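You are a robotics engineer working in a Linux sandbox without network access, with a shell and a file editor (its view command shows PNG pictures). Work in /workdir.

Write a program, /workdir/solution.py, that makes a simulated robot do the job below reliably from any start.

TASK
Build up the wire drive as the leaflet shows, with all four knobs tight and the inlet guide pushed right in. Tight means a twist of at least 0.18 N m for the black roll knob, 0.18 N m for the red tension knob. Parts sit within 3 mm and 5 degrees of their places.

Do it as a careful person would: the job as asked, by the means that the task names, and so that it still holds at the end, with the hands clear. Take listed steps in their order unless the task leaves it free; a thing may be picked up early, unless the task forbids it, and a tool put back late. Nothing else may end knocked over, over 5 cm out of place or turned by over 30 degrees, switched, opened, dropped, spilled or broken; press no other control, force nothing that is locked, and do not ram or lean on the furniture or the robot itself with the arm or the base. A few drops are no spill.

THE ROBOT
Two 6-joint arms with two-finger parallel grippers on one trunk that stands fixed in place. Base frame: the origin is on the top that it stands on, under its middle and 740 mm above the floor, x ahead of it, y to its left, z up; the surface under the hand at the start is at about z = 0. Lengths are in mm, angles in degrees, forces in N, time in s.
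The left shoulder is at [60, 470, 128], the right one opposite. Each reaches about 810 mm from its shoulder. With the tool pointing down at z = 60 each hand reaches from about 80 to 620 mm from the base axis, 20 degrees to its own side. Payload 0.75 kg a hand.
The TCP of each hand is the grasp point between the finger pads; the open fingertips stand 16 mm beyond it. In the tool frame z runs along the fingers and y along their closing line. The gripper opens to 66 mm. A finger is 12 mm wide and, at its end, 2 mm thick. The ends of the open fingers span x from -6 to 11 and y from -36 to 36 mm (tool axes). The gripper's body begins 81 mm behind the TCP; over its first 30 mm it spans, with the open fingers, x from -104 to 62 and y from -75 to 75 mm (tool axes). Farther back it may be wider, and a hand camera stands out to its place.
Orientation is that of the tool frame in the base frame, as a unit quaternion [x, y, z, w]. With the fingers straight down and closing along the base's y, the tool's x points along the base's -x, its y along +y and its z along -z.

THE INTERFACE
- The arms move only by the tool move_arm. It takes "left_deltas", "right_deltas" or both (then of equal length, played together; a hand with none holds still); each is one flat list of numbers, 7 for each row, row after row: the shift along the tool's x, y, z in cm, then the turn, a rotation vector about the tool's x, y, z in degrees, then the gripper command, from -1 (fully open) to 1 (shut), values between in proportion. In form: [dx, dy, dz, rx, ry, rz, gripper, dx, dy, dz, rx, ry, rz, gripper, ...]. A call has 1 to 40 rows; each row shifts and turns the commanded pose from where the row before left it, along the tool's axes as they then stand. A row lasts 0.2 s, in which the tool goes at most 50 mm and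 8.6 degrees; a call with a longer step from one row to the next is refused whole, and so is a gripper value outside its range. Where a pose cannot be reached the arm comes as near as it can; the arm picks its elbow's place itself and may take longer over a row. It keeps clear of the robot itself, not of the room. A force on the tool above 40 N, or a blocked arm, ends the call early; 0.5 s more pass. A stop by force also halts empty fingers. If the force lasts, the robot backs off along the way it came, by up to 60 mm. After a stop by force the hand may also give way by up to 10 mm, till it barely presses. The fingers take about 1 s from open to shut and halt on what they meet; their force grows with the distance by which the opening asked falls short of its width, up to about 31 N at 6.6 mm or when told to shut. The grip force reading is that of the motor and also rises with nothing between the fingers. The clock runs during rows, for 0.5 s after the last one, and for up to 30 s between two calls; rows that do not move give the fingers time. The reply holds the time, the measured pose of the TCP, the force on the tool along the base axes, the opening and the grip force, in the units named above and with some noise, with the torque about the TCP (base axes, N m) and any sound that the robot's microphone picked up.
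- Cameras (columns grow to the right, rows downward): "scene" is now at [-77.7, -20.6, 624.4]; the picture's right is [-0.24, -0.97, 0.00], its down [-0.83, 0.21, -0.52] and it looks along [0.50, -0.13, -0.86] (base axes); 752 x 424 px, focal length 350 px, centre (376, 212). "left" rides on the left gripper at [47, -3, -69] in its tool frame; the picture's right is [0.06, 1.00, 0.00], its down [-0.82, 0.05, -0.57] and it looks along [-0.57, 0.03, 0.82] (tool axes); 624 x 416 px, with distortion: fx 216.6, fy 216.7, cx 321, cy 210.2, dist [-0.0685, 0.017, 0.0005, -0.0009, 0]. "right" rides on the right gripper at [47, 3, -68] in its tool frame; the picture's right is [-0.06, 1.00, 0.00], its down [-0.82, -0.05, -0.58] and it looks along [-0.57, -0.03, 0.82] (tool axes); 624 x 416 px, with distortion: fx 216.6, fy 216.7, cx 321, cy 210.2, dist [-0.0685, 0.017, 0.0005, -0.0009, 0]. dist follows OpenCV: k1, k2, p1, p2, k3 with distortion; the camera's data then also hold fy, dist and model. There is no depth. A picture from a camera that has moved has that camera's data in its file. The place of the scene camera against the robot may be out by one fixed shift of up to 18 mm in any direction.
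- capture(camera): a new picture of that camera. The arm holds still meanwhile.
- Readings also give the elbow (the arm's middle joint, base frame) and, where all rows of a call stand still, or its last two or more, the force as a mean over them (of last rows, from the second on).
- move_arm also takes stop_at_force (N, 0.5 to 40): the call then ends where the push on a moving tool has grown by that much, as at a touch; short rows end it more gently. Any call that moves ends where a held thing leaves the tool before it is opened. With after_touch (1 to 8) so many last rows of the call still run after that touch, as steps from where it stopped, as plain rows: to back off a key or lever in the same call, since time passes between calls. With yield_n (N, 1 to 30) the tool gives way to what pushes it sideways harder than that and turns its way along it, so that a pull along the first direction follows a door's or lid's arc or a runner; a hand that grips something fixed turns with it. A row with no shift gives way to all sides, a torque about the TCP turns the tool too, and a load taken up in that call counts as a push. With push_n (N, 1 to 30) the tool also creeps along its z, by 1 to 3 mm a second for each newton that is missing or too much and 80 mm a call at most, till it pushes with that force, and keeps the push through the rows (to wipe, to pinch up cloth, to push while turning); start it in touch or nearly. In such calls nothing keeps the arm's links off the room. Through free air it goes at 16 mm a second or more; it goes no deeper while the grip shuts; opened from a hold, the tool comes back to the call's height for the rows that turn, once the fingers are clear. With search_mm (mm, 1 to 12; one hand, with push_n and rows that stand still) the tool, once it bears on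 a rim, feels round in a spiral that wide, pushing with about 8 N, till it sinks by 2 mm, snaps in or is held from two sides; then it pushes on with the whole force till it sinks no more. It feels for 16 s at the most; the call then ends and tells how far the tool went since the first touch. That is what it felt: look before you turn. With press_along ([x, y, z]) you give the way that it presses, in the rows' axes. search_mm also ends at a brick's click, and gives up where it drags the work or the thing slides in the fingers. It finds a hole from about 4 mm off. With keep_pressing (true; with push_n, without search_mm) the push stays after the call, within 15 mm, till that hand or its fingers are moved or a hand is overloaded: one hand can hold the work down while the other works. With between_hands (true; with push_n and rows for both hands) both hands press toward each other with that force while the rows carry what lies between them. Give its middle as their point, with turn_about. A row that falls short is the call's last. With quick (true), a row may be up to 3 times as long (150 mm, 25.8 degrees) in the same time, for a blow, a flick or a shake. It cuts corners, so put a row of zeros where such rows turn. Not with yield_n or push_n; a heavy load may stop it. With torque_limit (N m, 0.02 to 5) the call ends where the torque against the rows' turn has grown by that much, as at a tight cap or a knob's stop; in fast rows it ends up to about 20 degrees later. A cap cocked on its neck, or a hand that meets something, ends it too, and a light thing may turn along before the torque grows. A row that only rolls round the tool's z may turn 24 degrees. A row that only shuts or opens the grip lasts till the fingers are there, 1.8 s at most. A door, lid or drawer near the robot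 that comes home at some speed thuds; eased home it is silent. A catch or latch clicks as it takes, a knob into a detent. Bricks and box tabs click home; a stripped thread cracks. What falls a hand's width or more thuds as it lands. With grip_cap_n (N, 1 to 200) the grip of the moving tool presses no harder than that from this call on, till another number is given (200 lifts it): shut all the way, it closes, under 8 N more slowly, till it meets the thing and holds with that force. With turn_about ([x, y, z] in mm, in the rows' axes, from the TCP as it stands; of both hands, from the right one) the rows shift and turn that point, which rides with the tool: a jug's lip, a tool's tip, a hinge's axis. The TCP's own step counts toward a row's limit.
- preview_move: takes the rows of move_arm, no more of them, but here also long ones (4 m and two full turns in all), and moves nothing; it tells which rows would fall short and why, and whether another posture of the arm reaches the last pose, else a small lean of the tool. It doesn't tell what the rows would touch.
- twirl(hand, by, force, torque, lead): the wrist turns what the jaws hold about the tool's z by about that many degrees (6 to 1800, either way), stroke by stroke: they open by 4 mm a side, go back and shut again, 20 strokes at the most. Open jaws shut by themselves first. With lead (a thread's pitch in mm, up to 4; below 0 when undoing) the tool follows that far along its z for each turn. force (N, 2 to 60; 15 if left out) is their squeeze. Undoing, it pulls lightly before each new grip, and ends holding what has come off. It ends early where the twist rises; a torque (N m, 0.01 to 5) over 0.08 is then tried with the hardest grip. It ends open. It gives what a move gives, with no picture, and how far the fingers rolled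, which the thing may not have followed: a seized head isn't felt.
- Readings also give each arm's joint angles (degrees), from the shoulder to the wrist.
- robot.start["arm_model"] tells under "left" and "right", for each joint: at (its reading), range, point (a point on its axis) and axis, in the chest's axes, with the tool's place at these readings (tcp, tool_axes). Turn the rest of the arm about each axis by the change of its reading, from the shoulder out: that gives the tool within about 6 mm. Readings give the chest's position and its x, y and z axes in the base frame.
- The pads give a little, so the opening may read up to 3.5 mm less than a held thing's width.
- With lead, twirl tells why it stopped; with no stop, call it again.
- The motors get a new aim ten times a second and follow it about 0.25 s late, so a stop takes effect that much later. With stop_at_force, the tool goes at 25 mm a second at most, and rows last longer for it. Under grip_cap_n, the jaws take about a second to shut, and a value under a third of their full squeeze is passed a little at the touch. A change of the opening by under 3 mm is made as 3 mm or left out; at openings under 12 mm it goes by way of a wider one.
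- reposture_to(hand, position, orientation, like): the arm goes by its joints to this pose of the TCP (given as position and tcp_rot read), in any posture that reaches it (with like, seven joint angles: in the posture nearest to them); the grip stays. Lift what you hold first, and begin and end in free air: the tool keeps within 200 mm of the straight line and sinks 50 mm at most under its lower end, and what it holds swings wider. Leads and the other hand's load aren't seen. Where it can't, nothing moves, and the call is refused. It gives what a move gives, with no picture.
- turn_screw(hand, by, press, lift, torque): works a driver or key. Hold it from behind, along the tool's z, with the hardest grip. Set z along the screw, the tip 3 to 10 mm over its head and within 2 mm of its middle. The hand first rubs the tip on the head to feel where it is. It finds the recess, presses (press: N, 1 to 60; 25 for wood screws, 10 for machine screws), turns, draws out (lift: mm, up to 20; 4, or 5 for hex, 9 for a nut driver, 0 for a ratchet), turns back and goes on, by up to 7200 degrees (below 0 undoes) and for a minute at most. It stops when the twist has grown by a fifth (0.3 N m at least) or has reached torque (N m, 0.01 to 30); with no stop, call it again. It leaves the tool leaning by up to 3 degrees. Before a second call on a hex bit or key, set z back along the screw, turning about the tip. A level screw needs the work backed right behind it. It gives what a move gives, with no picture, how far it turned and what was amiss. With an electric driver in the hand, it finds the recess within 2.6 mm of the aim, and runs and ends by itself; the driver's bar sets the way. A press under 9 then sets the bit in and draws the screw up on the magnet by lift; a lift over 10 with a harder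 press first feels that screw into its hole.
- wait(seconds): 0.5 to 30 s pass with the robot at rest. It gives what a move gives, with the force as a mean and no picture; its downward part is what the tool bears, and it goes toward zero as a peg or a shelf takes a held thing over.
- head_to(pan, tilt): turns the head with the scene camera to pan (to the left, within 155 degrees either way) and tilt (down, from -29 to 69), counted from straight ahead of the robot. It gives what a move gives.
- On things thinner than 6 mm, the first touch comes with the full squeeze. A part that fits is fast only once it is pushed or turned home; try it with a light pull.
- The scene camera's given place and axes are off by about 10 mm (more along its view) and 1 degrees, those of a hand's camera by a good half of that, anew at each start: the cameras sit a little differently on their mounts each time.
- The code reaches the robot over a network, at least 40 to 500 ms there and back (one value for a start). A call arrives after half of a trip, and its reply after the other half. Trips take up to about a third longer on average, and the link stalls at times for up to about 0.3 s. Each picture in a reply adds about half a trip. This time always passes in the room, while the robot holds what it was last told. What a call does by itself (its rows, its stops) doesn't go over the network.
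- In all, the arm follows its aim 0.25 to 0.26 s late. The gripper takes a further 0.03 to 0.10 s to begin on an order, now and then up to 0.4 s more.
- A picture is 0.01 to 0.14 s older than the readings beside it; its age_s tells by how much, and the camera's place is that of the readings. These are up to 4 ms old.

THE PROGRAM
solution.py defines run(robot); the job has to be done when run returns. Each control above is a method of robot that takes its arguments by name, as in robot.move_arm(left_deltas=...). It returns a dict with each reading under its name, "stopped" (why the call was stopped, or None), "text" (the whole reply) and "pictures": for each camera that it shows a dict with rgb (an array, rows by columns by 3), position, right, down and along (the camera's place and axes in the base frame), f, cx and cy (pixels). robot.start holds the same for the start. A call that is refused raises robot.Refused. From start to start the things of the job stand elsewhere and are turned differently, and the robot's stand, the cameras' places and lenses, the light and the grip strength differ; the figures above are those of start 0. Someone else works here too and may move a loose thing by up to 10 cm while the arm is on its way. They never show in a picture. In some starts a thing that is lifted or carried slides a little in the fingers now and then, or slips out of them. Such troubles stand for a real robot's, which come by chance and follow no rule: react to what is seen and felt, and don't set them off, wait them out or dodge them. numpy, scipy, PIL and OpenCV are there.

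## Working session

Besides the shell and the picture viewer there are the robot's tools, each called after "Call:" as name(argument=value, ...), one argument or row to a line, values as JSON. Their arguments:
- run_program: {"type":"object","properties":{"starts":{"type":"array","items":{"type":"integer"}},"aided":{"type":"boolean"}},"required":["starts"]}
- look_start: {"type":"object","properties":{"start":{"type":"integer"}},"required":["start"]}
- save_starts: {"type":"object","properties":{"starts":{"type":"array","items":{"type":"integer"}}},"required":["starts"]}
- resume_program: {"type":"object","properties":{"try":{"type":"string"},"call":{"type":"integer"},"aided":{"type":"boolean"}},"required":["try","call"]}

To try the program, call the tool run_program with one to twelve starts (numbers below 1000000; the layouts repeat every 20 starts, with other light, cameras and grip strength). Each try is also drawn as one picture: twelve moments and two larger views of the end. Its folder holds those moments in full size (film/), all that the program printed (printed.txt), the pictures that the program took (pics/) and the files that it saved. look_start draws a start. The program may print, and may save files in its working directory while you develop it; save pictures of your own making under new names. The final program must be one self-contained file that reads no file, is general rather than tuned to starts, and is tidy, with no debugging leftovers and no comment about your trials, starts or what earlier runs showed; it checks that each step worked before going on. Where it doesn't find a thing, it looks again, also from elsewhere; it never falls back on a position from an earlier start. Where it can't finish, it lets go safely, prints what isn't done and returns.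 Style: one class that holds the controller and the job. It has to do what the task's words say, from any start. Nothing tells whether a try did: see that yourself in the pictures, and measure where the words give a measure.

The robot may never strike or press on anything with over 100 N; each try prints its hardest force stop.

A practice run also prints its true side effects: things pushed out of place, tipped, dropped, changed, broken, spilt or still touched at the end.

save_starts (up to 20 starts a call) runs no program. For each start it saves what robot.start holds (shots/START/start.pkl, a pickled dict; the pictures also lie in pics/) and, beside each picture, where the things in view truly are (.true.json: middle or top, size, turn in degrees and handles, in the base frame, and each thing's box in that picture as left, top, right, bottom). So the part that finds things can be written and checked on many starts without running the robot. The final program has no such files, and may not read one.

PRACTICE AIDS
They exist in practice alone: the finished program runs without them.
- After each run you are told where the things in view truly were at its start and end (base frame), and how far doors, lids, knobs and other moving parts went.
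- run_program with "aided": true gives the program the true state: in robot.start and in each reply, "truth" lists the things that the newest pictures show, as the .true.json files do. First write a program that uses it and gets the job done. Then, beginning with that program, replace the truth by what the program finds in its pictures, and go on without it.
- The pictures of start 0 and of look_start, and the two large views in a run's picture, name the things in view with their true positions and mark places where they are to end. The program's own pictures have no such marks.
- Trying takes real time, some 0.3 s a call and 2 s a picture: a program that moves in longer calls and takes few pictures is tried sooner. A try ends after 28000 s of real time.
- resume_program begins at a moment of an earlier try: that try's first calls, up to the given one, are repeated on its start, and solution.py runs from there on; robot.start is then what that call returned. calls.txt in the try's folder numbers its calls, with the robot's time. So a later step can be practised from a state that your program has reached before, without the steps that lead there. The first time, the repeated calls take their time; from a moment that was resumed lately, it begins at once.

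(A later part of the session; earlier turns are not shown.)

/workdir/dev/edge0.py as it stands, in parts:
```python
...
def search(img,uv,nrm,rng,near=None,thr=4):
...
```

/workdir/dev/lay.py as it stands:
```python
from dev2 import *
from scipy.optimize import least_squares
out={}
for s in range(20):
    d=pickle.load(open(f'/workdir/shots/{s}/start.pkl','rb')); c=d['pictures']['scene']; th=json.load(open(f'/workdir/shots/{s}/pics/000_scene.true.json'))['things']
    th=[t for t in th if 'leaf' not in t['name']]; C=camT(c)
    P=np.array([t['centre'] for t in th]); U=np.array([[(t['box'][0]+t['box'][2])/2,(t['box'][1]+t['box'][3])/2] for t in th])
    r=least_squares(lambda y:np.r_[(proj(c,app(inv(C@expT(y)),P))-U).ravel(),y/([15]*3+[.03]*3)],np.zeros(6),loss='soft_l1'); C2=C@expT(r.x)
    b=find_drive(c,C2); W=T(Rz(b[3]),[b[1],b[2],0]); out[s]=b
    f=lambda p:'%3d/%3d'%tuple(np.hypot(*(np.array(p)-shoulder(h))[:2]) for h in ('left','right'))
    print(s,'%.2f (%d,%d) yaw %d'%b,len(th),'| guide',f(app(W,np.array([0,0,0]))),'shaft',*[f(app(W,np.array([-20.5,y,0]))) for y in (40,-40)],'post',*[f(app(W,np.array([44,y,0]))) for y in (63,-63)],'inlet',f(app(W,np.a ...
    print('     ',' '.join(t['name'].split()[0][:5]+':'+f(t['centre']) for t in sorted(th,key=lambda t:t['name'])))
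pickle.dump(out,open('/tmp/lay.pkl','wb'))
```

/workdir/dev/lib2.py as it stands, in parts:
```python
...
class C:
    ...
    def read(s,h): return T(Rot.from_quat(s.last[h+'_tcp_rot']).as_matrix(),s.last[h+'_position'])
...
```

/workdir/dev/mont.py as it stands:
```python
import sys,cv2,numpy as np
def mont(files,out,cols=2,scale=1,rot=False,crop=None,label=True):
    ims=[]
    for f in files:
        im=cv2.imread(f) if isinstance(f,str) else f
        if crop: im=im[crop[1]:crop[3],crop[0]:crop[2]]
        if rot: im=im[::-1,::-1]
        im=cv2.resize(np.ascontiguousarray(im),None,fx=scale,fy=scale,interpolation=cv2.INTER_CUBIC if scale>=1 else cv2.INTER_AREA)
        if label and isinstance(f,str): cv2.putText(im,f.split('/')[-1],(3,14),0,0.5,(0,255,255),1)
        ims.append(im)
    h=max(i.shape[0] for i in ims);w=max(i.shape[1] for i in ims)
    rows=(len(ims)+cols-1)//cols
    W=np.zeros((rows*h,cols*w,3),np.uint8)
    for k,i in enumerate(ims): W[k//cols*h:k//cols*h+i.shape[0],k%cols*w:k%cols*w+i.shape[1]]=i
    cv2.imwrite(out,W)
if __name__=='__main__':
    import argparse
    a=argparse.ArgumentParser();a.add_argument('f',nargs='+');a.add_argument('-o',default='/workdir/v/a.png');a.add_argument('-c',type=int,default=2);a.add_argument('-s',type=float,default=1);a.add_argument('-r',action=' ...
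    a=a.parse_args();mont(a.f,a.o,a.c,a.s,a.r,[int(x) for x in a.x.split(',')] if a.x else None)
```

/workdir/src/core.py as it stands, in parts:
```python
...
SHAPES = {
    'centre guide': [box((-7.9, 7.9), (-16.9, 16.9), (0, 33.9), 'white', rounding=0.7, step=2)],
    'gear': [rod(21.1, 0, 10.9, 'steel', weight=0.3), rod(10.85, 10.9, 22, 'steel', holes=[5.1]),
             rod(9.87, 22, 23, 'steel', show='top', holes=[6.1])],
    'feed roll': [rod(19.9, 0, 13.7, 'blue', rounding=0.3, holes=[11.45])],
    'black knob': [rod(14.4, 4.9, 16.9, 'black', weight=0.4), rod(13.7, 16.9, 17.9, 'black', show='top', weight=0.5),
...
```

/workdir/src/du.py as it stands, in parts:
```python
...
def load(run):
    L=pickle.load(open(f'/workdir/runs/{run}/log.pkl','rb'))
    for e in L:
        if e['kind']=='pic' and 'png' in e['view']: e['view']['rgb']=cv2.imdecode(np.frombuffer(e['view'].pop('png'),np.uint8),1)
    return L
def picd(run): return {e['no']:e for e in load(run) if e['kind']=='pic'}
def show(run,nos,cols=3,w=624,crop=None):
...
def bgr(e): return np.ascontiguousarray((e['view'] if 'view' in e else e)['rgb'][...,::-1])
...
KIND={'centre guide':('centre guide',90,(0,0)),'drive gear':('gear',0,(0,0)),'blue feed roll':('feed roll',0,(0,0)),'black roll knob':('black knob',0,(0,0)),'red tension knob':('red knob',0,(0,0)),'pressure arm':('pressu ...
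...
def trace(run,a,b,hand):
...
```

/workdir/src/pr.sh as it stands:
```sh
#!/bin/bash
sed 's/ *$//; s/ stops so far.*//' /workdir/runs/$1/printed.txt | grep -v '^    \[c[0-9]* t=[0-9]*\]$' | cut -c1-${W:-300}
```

```bash
cd /workdir/src; python - <<'EOF'
from du import *
P=[]
for s in range(20):
    for cam in ('scene','left','right'):
        for t in json.load(open(f'/workdir/shots/{s}/pics/000_{cam}.true.json'))['things']:
            if t['name'] in KIND: P.append((s,t['name'],*np.round(t['centre'][:2])))
P=sorted(set(P)); print(len(P))
from collections import Counter
print(Counter(p[0] for p in P))
for key,rev in ((2,True),(2,False),(3,True),(3,False)): print(sorted(P,key=lambda p:p[key],reverse=rev)[:7])
im=np.full((1100,800,3),255,np.uint8)
for s,n,x,y in P:
    c={'centre guide':(150,150,150),'drive gear':(0,150,0),'blue feed roll':(255,0,0),'black roll knob':(0,0,0),'red tension knob':(0,0,255),'pressure arm':(200,0,200),'inlet guide':(0,180,220)}[n]
    cv2.circle(im,(int(x)+50,550-int(y)),5,c,-1)
for y in (470,-470): cv2.circle(im,(110,550-y),595,(0,0,0),1)
sc=bgr(picd('017_start15')[23]); sc=cv2.resize(sc,None,fx=1.6,fy=1.6); sc=np.vstack([sc,np.zeros((1100-len(sc),sc.shape[1],3),np.uint8)])
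cv2.imwrite('/workdir/v/a.png',np.hstack([im,sc]))
EOF
cat lay.py
```

```text
240
Counter({0: 12, 1: 12, 2: 12, 3: 12, 4: 12, 5: 12, 6: 12, 7: 12, 8: 12, 9: 12, 10: 12, 11: 12, 12: 12, 13: 12, 14: 12, 15: 12, 16: 12, 17: 12, 18: 12, 19: 12})
[(15, 'drive gear', 588.0, 208.0), (1, 'pressure arm', 573.0, -322.0), (9, 'pressure arm', 566.0, -246.0), (16, 'pressure arm', 544.0, -350.0), (13, 'blue feed roll', 513.0, 253.0), (7, 'pressure arm', 512.0, -400.0), (14, 'drive gear', 507.0, 308.0)]
[(6, 'drive gear', 21.0, 114.0), (19, 'pressure arm', 49.0, -236.0), (14, 'pressure arm', 65.0, -190.0), (13, 'blue feed roll', 70.0, 110.0), (6, 'red tension knob', 75.0, -139.0), (12, 'centre guide', 80.0, 69.0), (6, 'centre guide', 85.0, 68.0)]
[(11, 'drive gear', 417.0, 370.0), (8, 'drive gear', 258.0, 369.0), (10, 'drive gear', 391.0, 357.0), (8, 'blue feed roll', 361.0, 355.0), (1, 'drive gear', 442.0, 347.0), (9, 'drive gear', 155.0, 346.0), (10, 'blue feed roll', 121.0, 339.0)]
[(18, 'pressure arm', 260.0, -467.0), (19, 'pressure arm', 423.0, -447.0), (6, 'pressure arm', 438.0, -444.0), (4, 'pressure arm', 400.0, -428.0), (19, 'red tension knob', 258.0, -420.0), (6, 'pressure arm', 212.0, -401.0), (14, 'pressure arm', 401.0, -401.0)]
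from du import *
import time
class R: start={}
class B(WireDriveBuilder):
    def allowed(s,h,st): return st[0][1] if st else None
def layout(s):
    b=B(R); v,_=shot(s,'scene'); v['like']=likenesses(v['rgb'],wood_tone(v)); D=find_drive(v)[0]; b.state[:4]=D[0,3]+2,D[1,3],0,0; b.leaflet=placed(LEAFLET,find_leaflet(v)[0]); b.sc=find_drive(v)[1],find_leaflet(v)[1]
    for c in ('scene','left','right'):
        for k in (s,s+20,s+40):
            for t in json.load(open(f'/workdir/shots/{k}/pics/000_{c}.true.json'))['things']:
                if t['name'] in KIND:
                    p=dict(kind=truepose(t)[0],pose=truepose(t)[1],score=.8)
                    if not any(overlap(p,o) for o in b.loose): b.loose.append(p)
    return b
if __name__=='__main__':
  for s in ([int(x) for x in sys.argv[1:]] or range(20)):
    b=layout(s); out=[]; t0=time.time(); n=len(b.loose)
    for st in STEPS:
        o=''
        for k in range(5):
            p=b.choose(st)
            if p is None: o+='NONE'; break
            o+=('['+p['part']['kind']+']' if p['part']['kind']!=st['kind'] else '')+'%s%.0f'%(p['hand'][0],p['cost'])+('/%.0f'%tilt_of(p['take']@DOWN) if tilt_of(p['take']@DOWN)>20 else '')+('*' if p['grip']['width'] in (29.8,46.8) else ''); b.forget(p['part'])
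            if not p.get('staging'): break
            o+='>'; b.loose.append(dict(p['part'],pose=p['put']@p['grip']['pose']))
        out.append(o); b.fitted+=placed(SHAPES[st['kind']],st['seat']); b.steps.pop(0)
    print(s,b.state[:2].round(),np.round(b.sc,2),n,' '.join(out),'%.0fs'%(time.time()-t0),[(p['kind'],p['pose'][:2,3].round()) for p in b.loose],flush=True)
```

View /workdir/v/a.png

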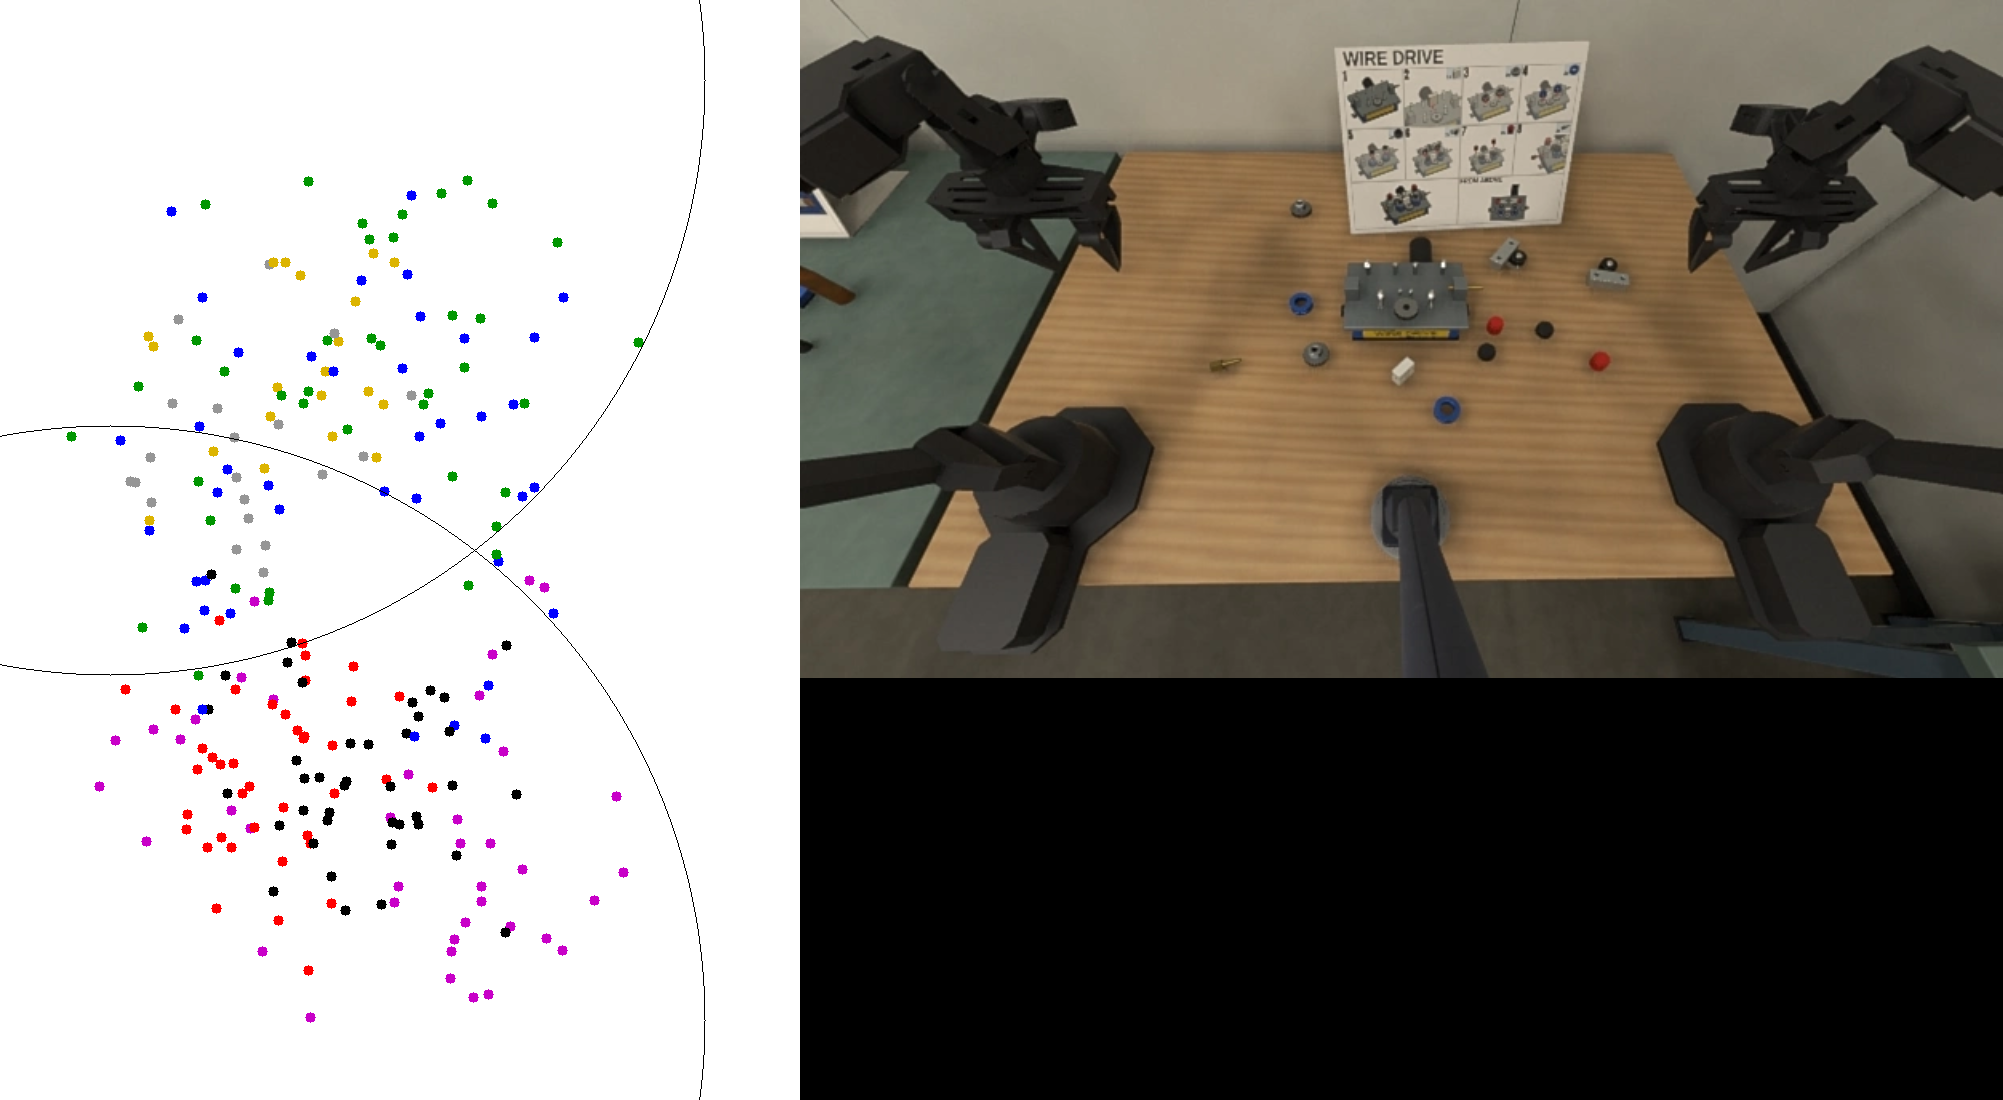

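```bash
cd /workdir/src; ./pr.sh 017_start9 | sed -n '166,206p;292,318p'; ./pr.sh 017_start12 | sed -n '304,328p'
```

```text
  #88 held pressure arm share 0.93 [ 0.31  0.07 -0.54  0.15  0.28  0.01] w 23.8
  #89 held pressure arm share 0.89 [ 0.04  0.01 -0.02 -0.04 -0.01 -0.01] w 23.8
  #89 lined [ 0.31  0.85 33.7   0.32 -0.12 -0.02] 0.9
  #89 lined [-0.62  0.6  34.25 -0.01 -0.01  0.23] 0.9
    [c441 t=829] row 2 (right hand): SANK the right: [-1.3, -5.1, -7.3]
  #90 held pressure arm share 0.88 [ 1.48  0.02 -0.81  0.06 -5.92 -0.06] w 23.8
  #90 pressed [-0.14 -0.84 24.5   9.44 -1.33  0.55] [3.6, 4.2, 6.7]
    [c443 t=834] row 18 (right hand): the force on the tool changed by as much as was asked; the commanded pose now lies on the row's line, as far along as the tool got
  #91 held pressure arm share 0.95 [ 0.22 -0.   -0.13  0.18 -1.15 -0.13] w 23.8
  #91 worked 5 [-0.14 -0.83 23.6   8.4  -1.11  0.84] [4.0, 4.7, 4.2]
  #92 held pressure arm share 0.94 [-0.32 -0.01  0.15  0.03  1.04  0.09] w 23.8
  #92 worked 8 [ 0.36 -0.25 17.02 -1.54  0.22 -0.03] [-11.2, -20.3, 2.3]
  #93 held pressure arm share 0.91 [ 0.34  0.07 -0.06  0.17 -1.41 -0.11] w 23.8
  #93 worked 10 [ 0.31 -0.21  7.82 -0.29  0.05 -0.1 ] [-2.9, -7.9, 9.5]
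  #94 seated 0.7 share 0.78
  #94 == STEP pressure arm [ 44. -40.  50.] t=868
  #94 plan right pressure arm cost 4.4 fit tilt 0 [ 557.91 -223.83   20.99] [384.91 -18.93  70.62]
  #95 loose [('pressure arm', array([ 551.39, -246.35,    0.16]), 160, 0.73)]
  #95 at grasp [-0.73  0.26  1.17 -0.23 -0.14 -0.29]
  #96 held pressure arm share 0.95 [-0.62 -0.1  -0.12  0.18  0.09  0.52] w 23.8
  #97 held pressure arm share 0.89 [-0.09 -0.05 -0.06 -0.26  0.16 -0.21] w 23.8
  #98 held pressure arm share 0.82 [-0.03 -0.02 -0.53 -0.38  0.55 -0.03] w 23.8
  #98 lined [ 0.01 -0.3  33.12  0.12 -0.09  0.08] 0.3
    [c484 t=923] row 2 (right hand): SANK the right: [0.0, -0.4, -2.7]
  #99 held pressure arm share 0.79 [ 0.6  -0.03 -0.31 -0.21 -2.83 -0.36] w 23.8
  #99 pressed [ 0.25  0.06 23.58  3.76 -0.66  0.58] [5.3, 6.8, 6.7]
  #100 held pressure arm share 0.89 [ 0.09 -0.03 -0.11  0.02 -0.06  0.01] w 23.8
  #100 worked 5 [ 0.44 -0.2  21.67 -0.14  0.37  0.44] [-5.1, -8.6, 5.4]
  #101 held pressure arm share 0.90 [ 0.03  0.01 -0.05 -0.07 -0.02  0.03] w 23.8
  #101 worked 8 [ 0.41 -0.12 21.73 -0.12  0.44  0.41] [-6.1, -8.4, 5.0]
  #102 held pressure arm share 0.91 [-0.03 -0.01  0.02 -0.03  0.05 -0.03] w 23.8
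  #102 worked 10 [ 0.4  -0.11 21.69 -0.17  0.47  0.43] [-0.7, -1.6, 9.5]
  #103 seated 20.2 share 0.61
pressure arm: the part is not seen to be home
  #103 SETBACK
  #104 seated 19.3 share 0.59
  #105 seated 19.0 share 0.57
  #105 at grasp [-0.51  0.69 -0.77 -0.14  0.35 -0.05]
  #106 held pressure arm share 0.88 [-0.19 -0.05 -1.42  0.1   2.19  0.17] w 23.8
  #106 worked 5 [ 0.58 -0.72  7.13 -2.03 -0.09  0.08] [1.0, 0.4, 3.5]
  #107 held pressure arm share 0.79 [ 0.27 -0.07 -0.42 -0.13  0.22 -0.07] w 23.8
  #138 lined [-0.23 31.34 -0.66  0.19  0.06  0.39] 0.8
    [c733 t=1380] the left: [1.7, -3.0, 0.0]
  #139 held inlet guide share 0.91 [-2.87  0.01  0.7  -0.17 -1.33  0.35] w 14.9
  #139 pressed [ 2.38 29.91 -3.98  3.42  2.57  0.57] [-3.8, 14.1, -1.8]
  #140 held inlet guide share 0.92 [ 0.01 -0.03 -0.02 -0.03  0.06 -0.16] w 14.9
  #141 held inlet guide share 0.93 [ 0.04  0.02 -0.01 -0.07 -0.18 -0.32] w 14.9
  #141 lined [-0.12 29.62 -0.42 -0.18  0.02 -0.15] 0.3
    [c745 t=1412] the left: [-1.4, -1.1, 1.5]
  #142 held inlet guide share 0.43 [-2.71  0.13  3.5  -0.19 -6.89  0.81] w 14.9
  #142 pressed [-0.75  0.24  0.86  3.03  1.44  2.66] [5.3, 13.7, 1.3]
  #143 held inlet guide share 0.44 [-2.94  0.15  4.04 -0.15 -8.44  0.61] w 14.9
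  #143 worked 14 [-0.81  0.28  1.01  3.19  1.5   2.97] [2.1, 19.0, -6.1]
  #144 held inlet guide share 0.37 [-3.13  0.01  4.12 -0.02 -8.36  0.24] w 14.9
  #144 worked 20 [-0.73  0.39  0.95  3.59  1.89  2.82] [-2.7, 26.2, -1.7]
  #145 seated 3.5 share 0.45
inlet guide: the part is not seen to be home
  #145 SETBACK
  #146 seated 0.8 share 0.98
  #147 seated 0.9 share 0.94
  #147 at grasp [ 0.76  0.27 -0.46  0.17  0.32  0.22]
  #148 held inlet guide share 0.38 [-1.54 -0.01 -1.79 -0.15  2.3   0.49] w 17.0
  #148 worked 14 [ 1.32 -0.94 -1.85  1.04  0.75 -0.04] [-11.4, 17.8, 12.8]
  #149 held inlet guide share 0.44 [-4.22  0.26 -5.58  0.27  1.65  0.06] w 17.0
  #149 worked 20 [ 0.89 -4.6  -4.96  2.01  1.26 -0.13] [-15.6, 23.3, 12.3]
  #150 seated 0.4 share 0.90
The drive is built.
END
  #137 held inlet guide share 0.90 [ 0.15 -0.03 -0.05  0.04 -0.81  0.09] w 17.2
  #138 held inlet guide share 0.91 [ 0.12 -0.02 -0.18  0.08 -0.35  0.07] w 17.2
  #138 lined [-0.35 31.45 -0.73  0.24 -0.1   0.2 ] 0.9
  #138 lined [-2.06 30.59 -1.    0.16  0.24 -0.18] 2.1
  #138 lined [ 0.09 31.12  0.38  0.23  0.32 -0.21] 0.5
    [c813 t=1447] the left: [-2.3, -1.9, 1.6]
  #139 held inlet guide share 0.52 [-1.84 -0.17 -0.25 -0.14  0.09  0.18] w 17.2
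  #139 pressed [-0.19  0.83  1.04  1.83 -0.32  2.97] [5.5, 12.4, -9.0]
  #140 held inlet guide share 0.47 [-0.41 -0.01  0.38 -0.14  1.35  0.11] w 17.2
  #140 worked 14 [-0.04  0.81  1.11  2.15 -0.18  2.78] [0.5, 22.1, -2.9]
  #141 held inlet guide share 0.49 [-1.79 -0.15  1.48  0.12 -2.5   0.19] w 17.2
  #141 worked 20 [ 0.2   2.53 -2.05  5.07 -0.19  2.53] [-3.5, 26.0, -0.8]
  #142 seated -0.0 share 0.00
inlet guide: the part is not seen to be home
  #142 SETBACK
  #143 seated 0.6 share 0.71
  #144 seated 0.6 share 0.69
  #144 at grasp [ 0.25 -0.14 -0.58 -0.18 -0.06  0.03]
  #145 held inlet guide share 0.45 [-2.79  0.05  0.38 -0.04 -3.7   0.02] w 14.9
  #145 worked 14 [ 0.7  -1.48 -3.44  1.69  1.1  -0.03] [-10.9, 18.5, 7.2]
  #146 held inlet guide share 0.41 [-6.83  0.12 -5.29 -0.01  8.2   0.25] w 14.9
  #146 worked 20 [ 0.54 -6.37 -6.7   2.5   1.49  0.14] [-14.7, 26.2, 7.5]
  #147 seated 0.1 share 0.78
The drive is built.
END
```

```bash
cd /workdir/src; ./pr.sh 017_start8 | sed -n '184,268p'; for s in 22 26 4 7 8 11 16; do ./pr.sh 017_start$s | grep seated | tail -1; done
```

```text
  #82 plan right pressure arm cost 3.8 fit tilt 12 [ 439.43 -282.28   22.05] [382.48  18.84  71.62]
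  #83 loose [('pressure arm', array([ 415.82, -273.27,   -1.28]), 66, 0.62)]
  #83 at grasp [-0.25 -0.48  0.18  0.17  0.1  -0.4 ]
  #84 held pressure arm share 0.94 [-0.17  0.31 -0.47  0.02  0.48 -1.29] w 23.7
  #85 held pressure arm share 0.94 [ 0.25  0.05 -0.39  0.45  0.12 -0.2 ] w 23.7
  #86 held pressure arm share 0.90 [ 0.31  0.08 -0.42  0.12  0.59  0.44] w 23.7
  #86 lined [ 0.59 -0.89 34.43 -0.15  0.05 -0.08] 1.1
  #86 lined [-0.39  0.61 31.96 -0.07 -0.07  0.27] 0.7
    [c507 t=1126] row 2 (right hand): SANK the right: [-1.6, -3.7, -6.4]
  #87 held pressure arm share 0.90 [  1.68  -0.04   0.47   0.19 -11.37   0.43] w 23.7
  #87 pressed [-0.49  0.06 26.01 11.89 -1.26 -1.07] [5.8, 6.8, 6.1]
pressure arm: a pose is out of reach of the right arm
  #87 SETBACK
  #88 seated 20.6 share 0.31
  #89 survey {'pressure arm'} [('pressur', 426.0, -105.0, 0.58), ('red kno', 186.0, -236.0, 0.74), ('inlet g', 277.0, 191.0, 0.7), ('red kno', 248.0, -87.0, 0.65)]
  #90 survey left 400 330 {'pressure arm'} 4
  #91 survey left 430 120 {'pressure arm'} 4
  #92 survey left 220 60 {'pressure arm'} 4
  #93 survey left 130 200 {'pressure arm'} 4
  #94 survey right 400 330 {'pressure arm'} 4
  #95 survey right 430 120 {'pressure arm'} 4
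  #96 survey right 220 60 {'pressure arm'} 4
  #97 survey right 130 200 {'pressure arm'} 4
  #97 plan right pressure arm cost 7.6 STAGE tilt 0 [ 435.18 -133.32   21.3 ] [218.77  31.4   21.5 ]
  #98 loose [('pressure arm', array([ 426.26, -102.28,   -0.91]), -161, 0.72)]
  #98 at grasp [-0.61  0.1  -0.4  -0.21 -0.19  0.28]
  #99 held pressure arm share 0.86 [ 0.14 -0.12  0.42 -0.27 -0.64  0.52] w 23.7
  #100 held pressure arm share 0.80 [ 1.02  0.06 -0.03 -0.1  -4.94  0.06] w 23.7
  #100 set down [219.23   0.73   2.46   5.54   0.13  -0.27] [1.4, 3.4, 3.1]
  #101 loose [('pressure arm', array([219.73,  -0.26,   0.07]), 0, 0.77)]
  #101 plan left pressure arm cost 2.2 fit tilt 0 [219.63 -31.66  21.57] [382.3   15.46  70.29]
  #102 loose [('pressure arm', array([219.34,  -1.68,   0.2 ]), 0, 0.75)]
  #102 at grasp [ 0.26  0.57  2.37 -0.18 -0.05  0.02]
  #103 held pressure arm share 0.79 [-0.22 -0.18  0.31  0.69 -0.11 -0.14] w 23.7
  #104 held pressure arm share 0.76 [-0.04  0.02  0.04 -0.06  0.54 -0.04] w 23.7
  #105 held pressure arm share 0.72 [-0.86  0.05  0.14  0.19  4.74 -0.17] w 23.7
  #105 lined [-1.45 -1.98 41.49 -0.75 -0.34  0.22] 2.5
  #105 lined [-0.36 -4.15 39.58 -0.91 -0.67  0.06] 4.2
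    [c594 t=1311] row 3 (left hand): the force on the tool passed its limit at 40 N (the readings are from after the stop)
  #105 lined [ 0.48 -5.19 41.31 -1.8  -0.4  -0.39] 5.2
  #105 lined [-1.15 -2.25 40.75 -0.66 -0.43 -0.1 ] 2.5
  #105 lined [-1.09 -2.38 40.09 -0.74 -0.34 -0.11] 2.6
    [c604 t=1327] row 3 (left hand): the force on the tool passed its limit at 40 N (the readings are from after the stop)
  #105 lined [-1.14 -1.85 41.06 -0.67 -0.43  0.06] 2.2
  #105 lined [-1.   -3.03 40.87 -0.9  -0.18 -0.03] 3.2
  #105 lined [-1.65 -1.35 40.56 -0.67 -0.43 -0.11] 2.1
    [c611 t=1354] the left: [-0.5, -3.8, -1.4]
  #106 held pressure arm share 0.52 [-0.1  -0.07 -0.03  0.36  4.98  0.97] w 23.7
  #106 pressed [-2.37 -3.25 43.47  6.93  0.44 -0.07] [3.5, -6.3, 14.3]
  #107 held pressure arm share 0.78 [-0.12 -0.1   0.19 -0.91  1.65  0.63] w 23.7
  #108 held pressure arm share 0.77 [-0.01 -0.01  0.01  0.02  0.14 -0.03] w 23.7
  #108 lined [ 0.85 -2.22 42.65 -0.68 -0.45  0.27] 2.4
  #108 lined [-0.85 -3.92 39.36 -0.94 -0.36  0.3 ] 4.0
  #108 lined [-2.83 -0.83 39.54 -0.28 -0.25 -0.27] 3.0
  #108 lined [-2.28 -4.95 34.5  -0.78 -0.56 -0.12] 5.5
  #108 lined [-2.04  0.55 35.1   0.37  0.27 -0.07] 2.1
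  #108 lined [ 0.6  -0.17 34.52  0.13  0.05  0.11] 0.6
    [c637 t=1420] the left: [2.3, -0.7, 0.1]
  #109 held pressure arm share 0.64 [ 2.72  0.03 -4.96  0.34  6.   -0.15] w 23.7
  #109 pressed [ 1.57  4.65 44.63  8.98  1.02  1.54] [2.8, -7.9, 11.8]
  #110 held pressure arm share 0.81 [ 0.4   0.25 -0.62 -0.05 -0.58 -0.48] w 23.7
pressure arm: the part sits badly in the fingers
  #110 SETBACK
  #111 held pressure arm share 0.82 [-0.06 -0.06  0.05  0.06 -0.1   0.04] w 23.7
  #111 set down [457.33 185.47  10.09  17.04   1.38  -0.45] [-5.9, 4.8, 3.2]
  #112 loose [('pressure arm', array([459.63, 184.4 ,  -1.12]), 0, 0.76)]
  #113 seated 0.3 share 0.87
  #114 seated 0.3 share 0.87
  #114 at grasp [ 0.07  0.75  1.94 -0.01  0.07  0.02]
  #115 seated 0.5 share 0.81
  #115 == STEP pressure arm [ 44. -40.  50.] t=1479
  #115 plan left pressure arm cost 2.8 fit tilt 12 [459.81 212.5   21.77] [382.3   -4.95  71.79]
  #116 loose [('pressure arm', array([459.04, 185.01,  -0.99]), 0, 0.79)]
  #116 at grasp [-0.07  0.82 -0.18 -0.32 -0.08 -0.38]
  #117 held pressure arm share 0.98 [-1.03 -0.35  0.26  0.32  0.09  1.11] w 23.7
  #118 held pressure arm share 0.96 [ 0.11 -0.02 -0.08 -0.07  0.06 -0.05] w 23.7
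  #119 held pressure arm share 0.95 [-0.18 -0.03  0.2  -0.13 -0.13 -0.07] w 23.7
  #119 lined [-0.54  0.37 28.82  0.19  0.23 -0.04] 0.7
    [c696 t=1545] the left: [0.5, 0.2, -1.3]
  #120 held pressure arm share 0.85 [ 0.05 -0.04 -1.4  -0.54  1.77 -2.05] w 23.7
  #120 pressed [-0.56  1.26 -0.3   0.13  1.06 -1.22] [-11.6, 8.6, 12.2]
  #121 seated -0.6 share 0.74
  #121 == STEP red knob [44. 63. 72.] t=1552
  #121 plan right red knob cost 5.0 STAGE tilt 0 [ 191.79 -239.32   24.99] [220.   -0.   25.5]
  #122 loose [('red knob', array([ 190.39, -236.39,   -0.25]), 0, 0.63)]
  #129 seated 0.9 share 0.86
  #137 seated 0.2 share 0.78
  #131 seated 0.8 share 0.90
  #154 seated 0.3 share 0.99
  #156 seated 0.3 share 1.00
  #127 seated 0.5 share 0.67
  #131 seated 0.3 share 0.76
```

```bash
cd /workdir/src; python - <<'EOF'
from du import *
ims=[]
for run,ns in (('017_start9',(144,145,146)),('017_start12',(141,142,143)),('017_start19',(120,121,125)),('017_start8',(87,88,113))):
    show(run,ns,3); ims.append(cv2.imread('/workdir/v/a.png'))
cv2.imwrite('/workdir/v/a.png',np.vstack(ims))
EOF
```

```text
(no output)
```

View /workdir/v/a.png

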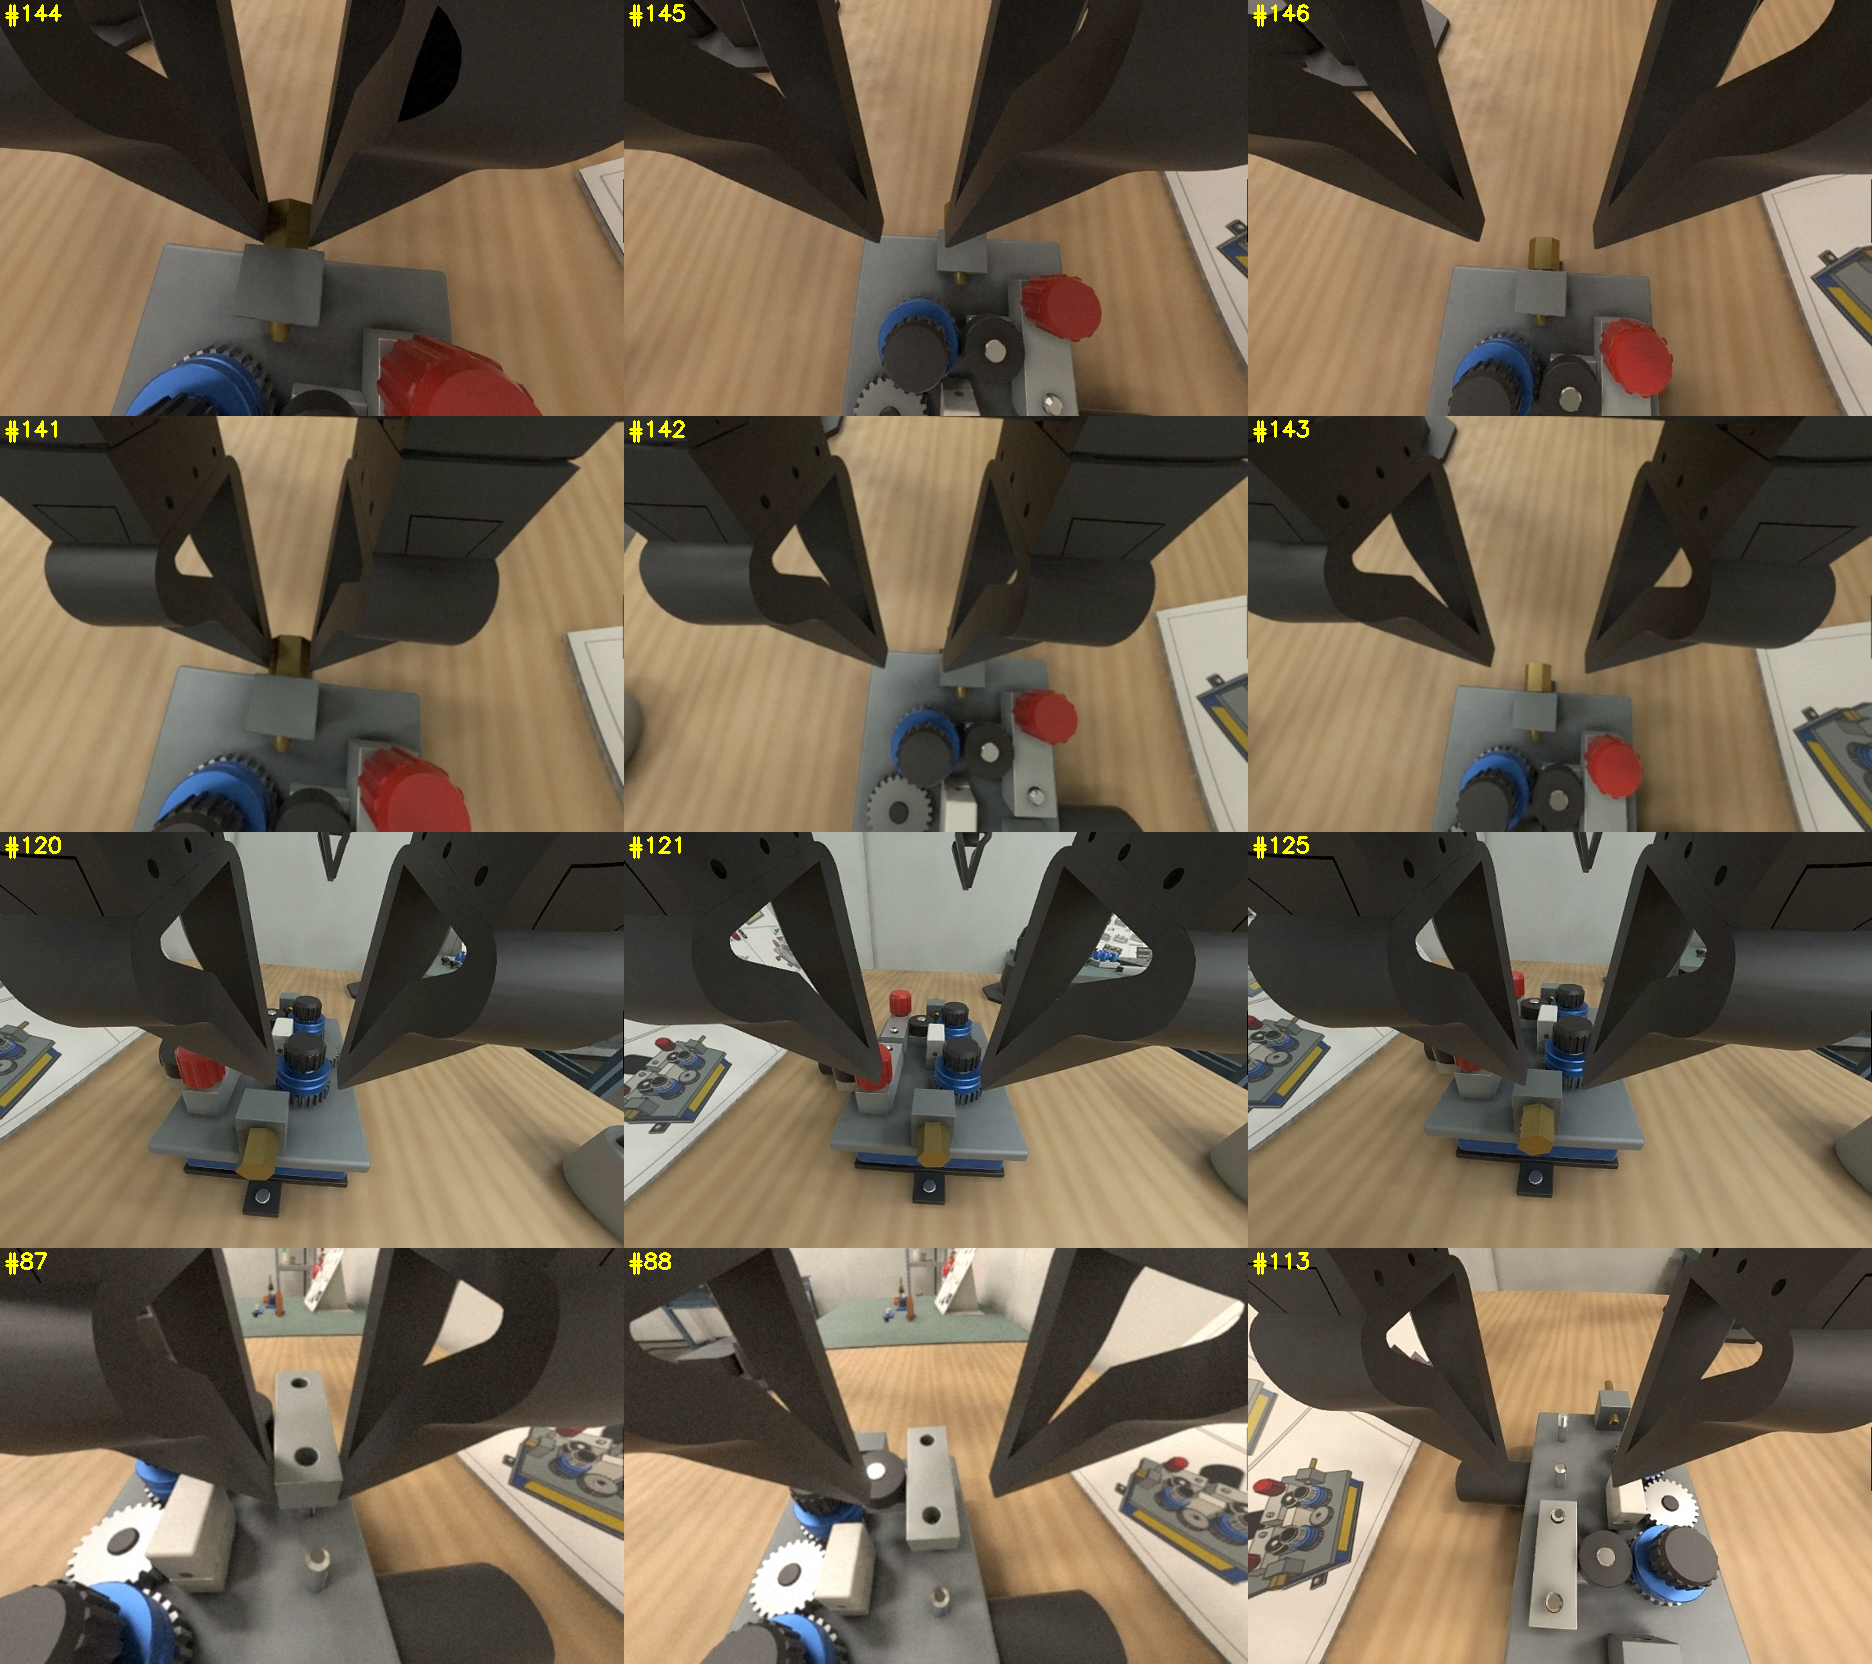

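```bash
cd /workdir/src; cat > t5.py <<'EOF'
from du import *
import re,sys
rows=[]
for run in sys.argv[1:]:
    P=picd(run); kind=None; hand=None
    for l in open(f'/workdir/runs/{run}/printed.txt'):
        m=re.search(r'== STEP ([a-z ]+) \[',l)
        if m: kind=m[1]
        m=re.search(r'#(\d+) pressed \[([^\]]*)\]',l)
        if m:
            e=P[int(m[1])]; h=e['h']; d=np.array(m[2].split(),float)
            rows.append((kind,e['r'][h+'_joint angles'][3],d[1] if 'inlet' in kind else d[2],np.hypot(*d[3:5]),run[9:],h[0]))
for k in SHAPES:
    print(k); print('  '+' '.join('%.0f:%.1f/%.0f'%r[1:4]+('(%s)'%r[4] if r[3]>5 or (r[2]>4 and 'knob' not in k) or r[2]>9 else '') for r in sorted(rows) if r[0]==k))
EOF
python t5.py 016_start10 016_start14 016_start2 $(cd ../runs; ls -d 017_*)
```

```text
centre guide
  34:-0.3/1 52:0.1/1 52:1.0/1 53:-0.2/1 53:0.3/2 56:0.5/0 58:0.8/1 69:0.5/1 70:1.4/2 77:0.1/1 85:1.3/2 85:0.3/1 93:0.7/1 100:0.6/1
gear
  55:1.3/2 56:1.3/0 58:13.3/3(16) 58:0.8/2 58:0.2/2 59:13.3/2(12) 61:1.2/1 62:3.6/1 67:16.7/7(26) 70:0.7/0 71:1.8/2 71:1.5/1 71:15.4/5(8) 71:1.9/0 73:0.7/0 74:1.6/0 74:1.0/0 76:2.2/1 76:0.3/3 80:1.2/1 84:1.9/0 86:9.0/2(11) 92:14.4/3(10) 95:1.3/0 97:1.5/1 105:23.4/3(4) 106:16.2/6(2) 107:1.9/0 122:0.9/1
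feed roll
  50:-0.9/1 52:-0.8/1 56:-1.0/1 57:-1.2/1 57:-0.7/1 59:-1.0/2 60:-1.1/1 60:1.8/2 61:0.5/1 62:-0.9/2 70:-2.8/3 70:-2.5/3 71:-1.4/1 71:-1.2/1 73:-1.3/1 73:4.7/9(26) 77:-1.1/1 83:-1.2/1 84:-0.9/2 86:-0.9/1 88:-0.6/1 89:-1.9/3 90:-1.5/2 95:-1.0/1 96:-1.0/1 97:-0.5/3 109:-0.3/1 112:-0.5/1
black knob
  35:9.8/2(14) 35:8.0/1 36:8.4/2 40:8.4/4 57:7.4/4 64:8.2/2 67:8.3/1 70:8.0/1 70:8.9/2 70:7.8/0 73:9.0/2 73:8.5/2 74:7.2/4 76:8.5/1 78:8.0/3 78:8.5/2 78:7.9/3 80:8.3/1 81:8.1/4 82:8.6/1 90:8.5/1 94:8.3/1 94:8.3/1 95:8.2/2 95:7.7/1 98:8.7/1 100:8.4/1
pressure arm
  47:0.8/0 47:0.8/0 47:43.5/7(8) 47:0.7/0 50:23.6/4(9) 53:26.0/12(8) 53:0.4/1 54:0.3/0 56:44.6/9(8) 58:24.5/10(9) 59:-0.3/1 59:1.5/2 60:0.8/0 61:13.7/1(10) 64:1.1/1 67:0.5/0 69:0.5/1 73:0.3/1 73:1.9/1 73:0.7/0 75:0.7/1 77:1.6/3 78:0.7/0 79:14.2/4(7) 80:0.4/0 80:0.0/0 80:0.7/1 81:0.6/0
red knob
  43:8.9/2 52:7.6/0 53:8.2/1 57:7.8/3 57:8.1/2 58:7.6/0 59:8.8/1 60:7.7/1 60:8.3/2 61:7.4/0 61:7.1/1 61:8.2/1 62:7.0/1 62:7.0/0 63:7.3/0 64:7.0/0 65:7.5/1 65:8.0/2 74:8.0/0 85:7.7/0 86:12.5/0(2) 86:7.4/1 87:7.6/1 90:7.3/3 95:7.6/1 95:7.2/1
inlet guide
  74:-0.6/3 81:1.2/1 82:0.7/1 88:1.4/2 97:-3.0/3 98:-0.6/4 98:-0.3/2 100:0.8/2 100:0.3/1 102:-2.3/3 106:0.2/3 109:29.9/4(9) 112:0.5/1
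```

```bash
cd /workdir/src; python - <<'EOF'
from du import *
trace('017_start12',106,119,'right')
for e in load('017_start12'):
    if e.get('n')==115: print(e['r']['text'][-500:]); print(np.reshape(e['args']['right_deltas'],(-1,7)))
show('017_start12',(29,30,31,32),2)
import re,glob
for f in sorted(glob.glob('/workdir/runs/01[67]_*/printed.txt')):
    prev=''; out=[]; L=open(f).read().split('\n')
    for i,l in enumerate(L):
        m=re.search(r'#(\d+) held ([a-z ]+) share (\S+) \[([^\]]*)\]',l)
        if m and not re.search('pressed|worked',L[i+1]):
            d=np.array(m[4].split(),float)
            if abs(d[:3]).max()>2 or abs(d[3:]).max()>3: out.append('#%s %s %s'%(m[1],m[2],d.round(1)))
    print(f.split('/')[3],*out)
EOF
```

```text
106 rows 6 sum [-2.74  2.41 37.07 -0.81  0.07 -0.27] {'stop_at_force': 20} -> [-123.44   -1.75   35.92] tilt 0.3 roll -111 w 46.9 F [0.4, 1.0, 1.7] 
107 rows 2 sum [ 1.85 -5.67 -1.46  0.83  0.5  -0.73] {} -> [-123.11    1.03   33.62] tilt 0.2 roll -111 w 46.9 F [-1.8, -5.0, 0.7] 
108 rows 2 sum [  0.09   2.32 -10.47   1.14  -0.01   1.28] {} -> [-123.7     0.54   32.19] tilt 0.0 roll -110 w 46.9 F [2.8, 7.9, -1.4] 
109 rows 3 sum [0. 0. 0. 0. 0. 0.] {} -> [-123.7     0.44   32.49] tilt 0.0 roll -110 w 33.0 F [1.9, 6.7, -0.6] 
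110 rows 7 sum [  1.91  -2.53 -24.93   0.25   0.1   -0.82] {} -> [-124.69   -0.53   53.33] tilt 0.2 roll -111 w 33.0 F [-0.3, 1.8, -4.0] 
   pic 29
113 rows 16 sum [122.84   6.64 -49.73  -1.32   0.7    0.82] {} -> [ -2.39  -0.94 118.04] tilt 0.3 roll -123 w 33.0 F [-3.6, -7.7, -3.2] 
   pic 30
115 rows 5 sum [-4.27 -0.24 27.   -0.82 -1.28  0.25] {} -> [ -1.35  -1.96 101.89] tilt 0.2 roll -122 w 0.0 F [-3.4, -6.0, -0.9] row 5 (right hand): the held thing left the tool; the comma
   pic 31
117 rows 9 sum [  1.51  -1.71 -38.96   0.22   0.14   0.06] {} -> [ -0.97  -0.45 143.32] tilt 0.5 roll -122 w 0.0 F [-5.3, -8.3, -2.8] 
119 rows 4 sum [-4.    1.56 28.37 -0.62 -0.41 -0.77] {} -> [ -2.16  -1.89 111.84] tilt 0.6 roll -122 w 0.0 F [2.7, 5.4, 2.6] 
st_force: [-3.4, -6.0, -0.9]
right_moment: [0.14, -0.08, 0.01]
right_width: 0.0
right_grasp_force: 19.7
right_joint angles: [60.0, 41.5, 0.0, 51.2, -0.8, 85.6, -122.2]
right_elbow: [181.9, -259.0, 313.0]
right joints allow a turn about the tool's z of: [290.0, -50.0]
chest position: [-0.1, -0.1, 128.0]
chest axes: [[1.0, 0.0, 0.0], [0.0, 1.0, 0.0], [0.0, 0.0, 1.0]]
head pan, tilt: [-0.1, 60.1]
stopped in row 5 (right hand): the held thing left the tool; the commanded pose is now the measured one
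[[-0.25 -0.    1.3  -0.74 -0.81  0.1   1.  ]
 [-0.07 -0.01  0.56 -0.03 -0.19  0.06  1.  ]
 [-0.07 -0.01  0.56 -0.03 -0.19  0.06  1.  ]
 [-0.03 -0.    0.28 -0.02 -0.1   0.03  1.  ]
 [ 0.    0.    0.    0.    0.    0.    1.  ]]
016_start10
016_start14
016_start2 #121 red knob [ 0.9 -0.2  4.5  0.1 14.1 -0. ] #122 red knob [-1.2 -0.2  4.7  0.   7.  -0. ]
016_start6
017_start11
017_start12 #37 gear [ 0.2  0.   3.8  0.1 -0.4  0. ] #98 pressure arm [-0.4  0.  -0.1  0.2  3.6 -0.1]
017_start15 #34 centre guide [-0.4 -0.1  4.7  0.1  1.7 -0.3]
017_start16
017_start19
017_start22
017_start26 #40 gear [-2.   0.   3.6 -0.  -0.3  0.1] #52 feed roll [-0.  -0.   5.4  0.2  0.4  0. ] #59 feed roll [ 0.8 -0.   4.3  0.1  0.4 -0. ] #115 red knob [ 4.1  0.1 -1.1 -0.1 -6.9 -0. ]
017_start4
017_start5
017_start7
017_start8 #100 pressure arm [ 1.   0.1 -0.  -0.1 -4.9  0.1] #105 pressure arm [-0.9  0.   0.1  0.2  4.7 -0.2]
017_start9 #26 centre guide [ 0.9  0.1  3.1  0.1 -1.   0.1] #41 gear [-1.4  0.1  4.2  0.2  0.2  0.2]
```

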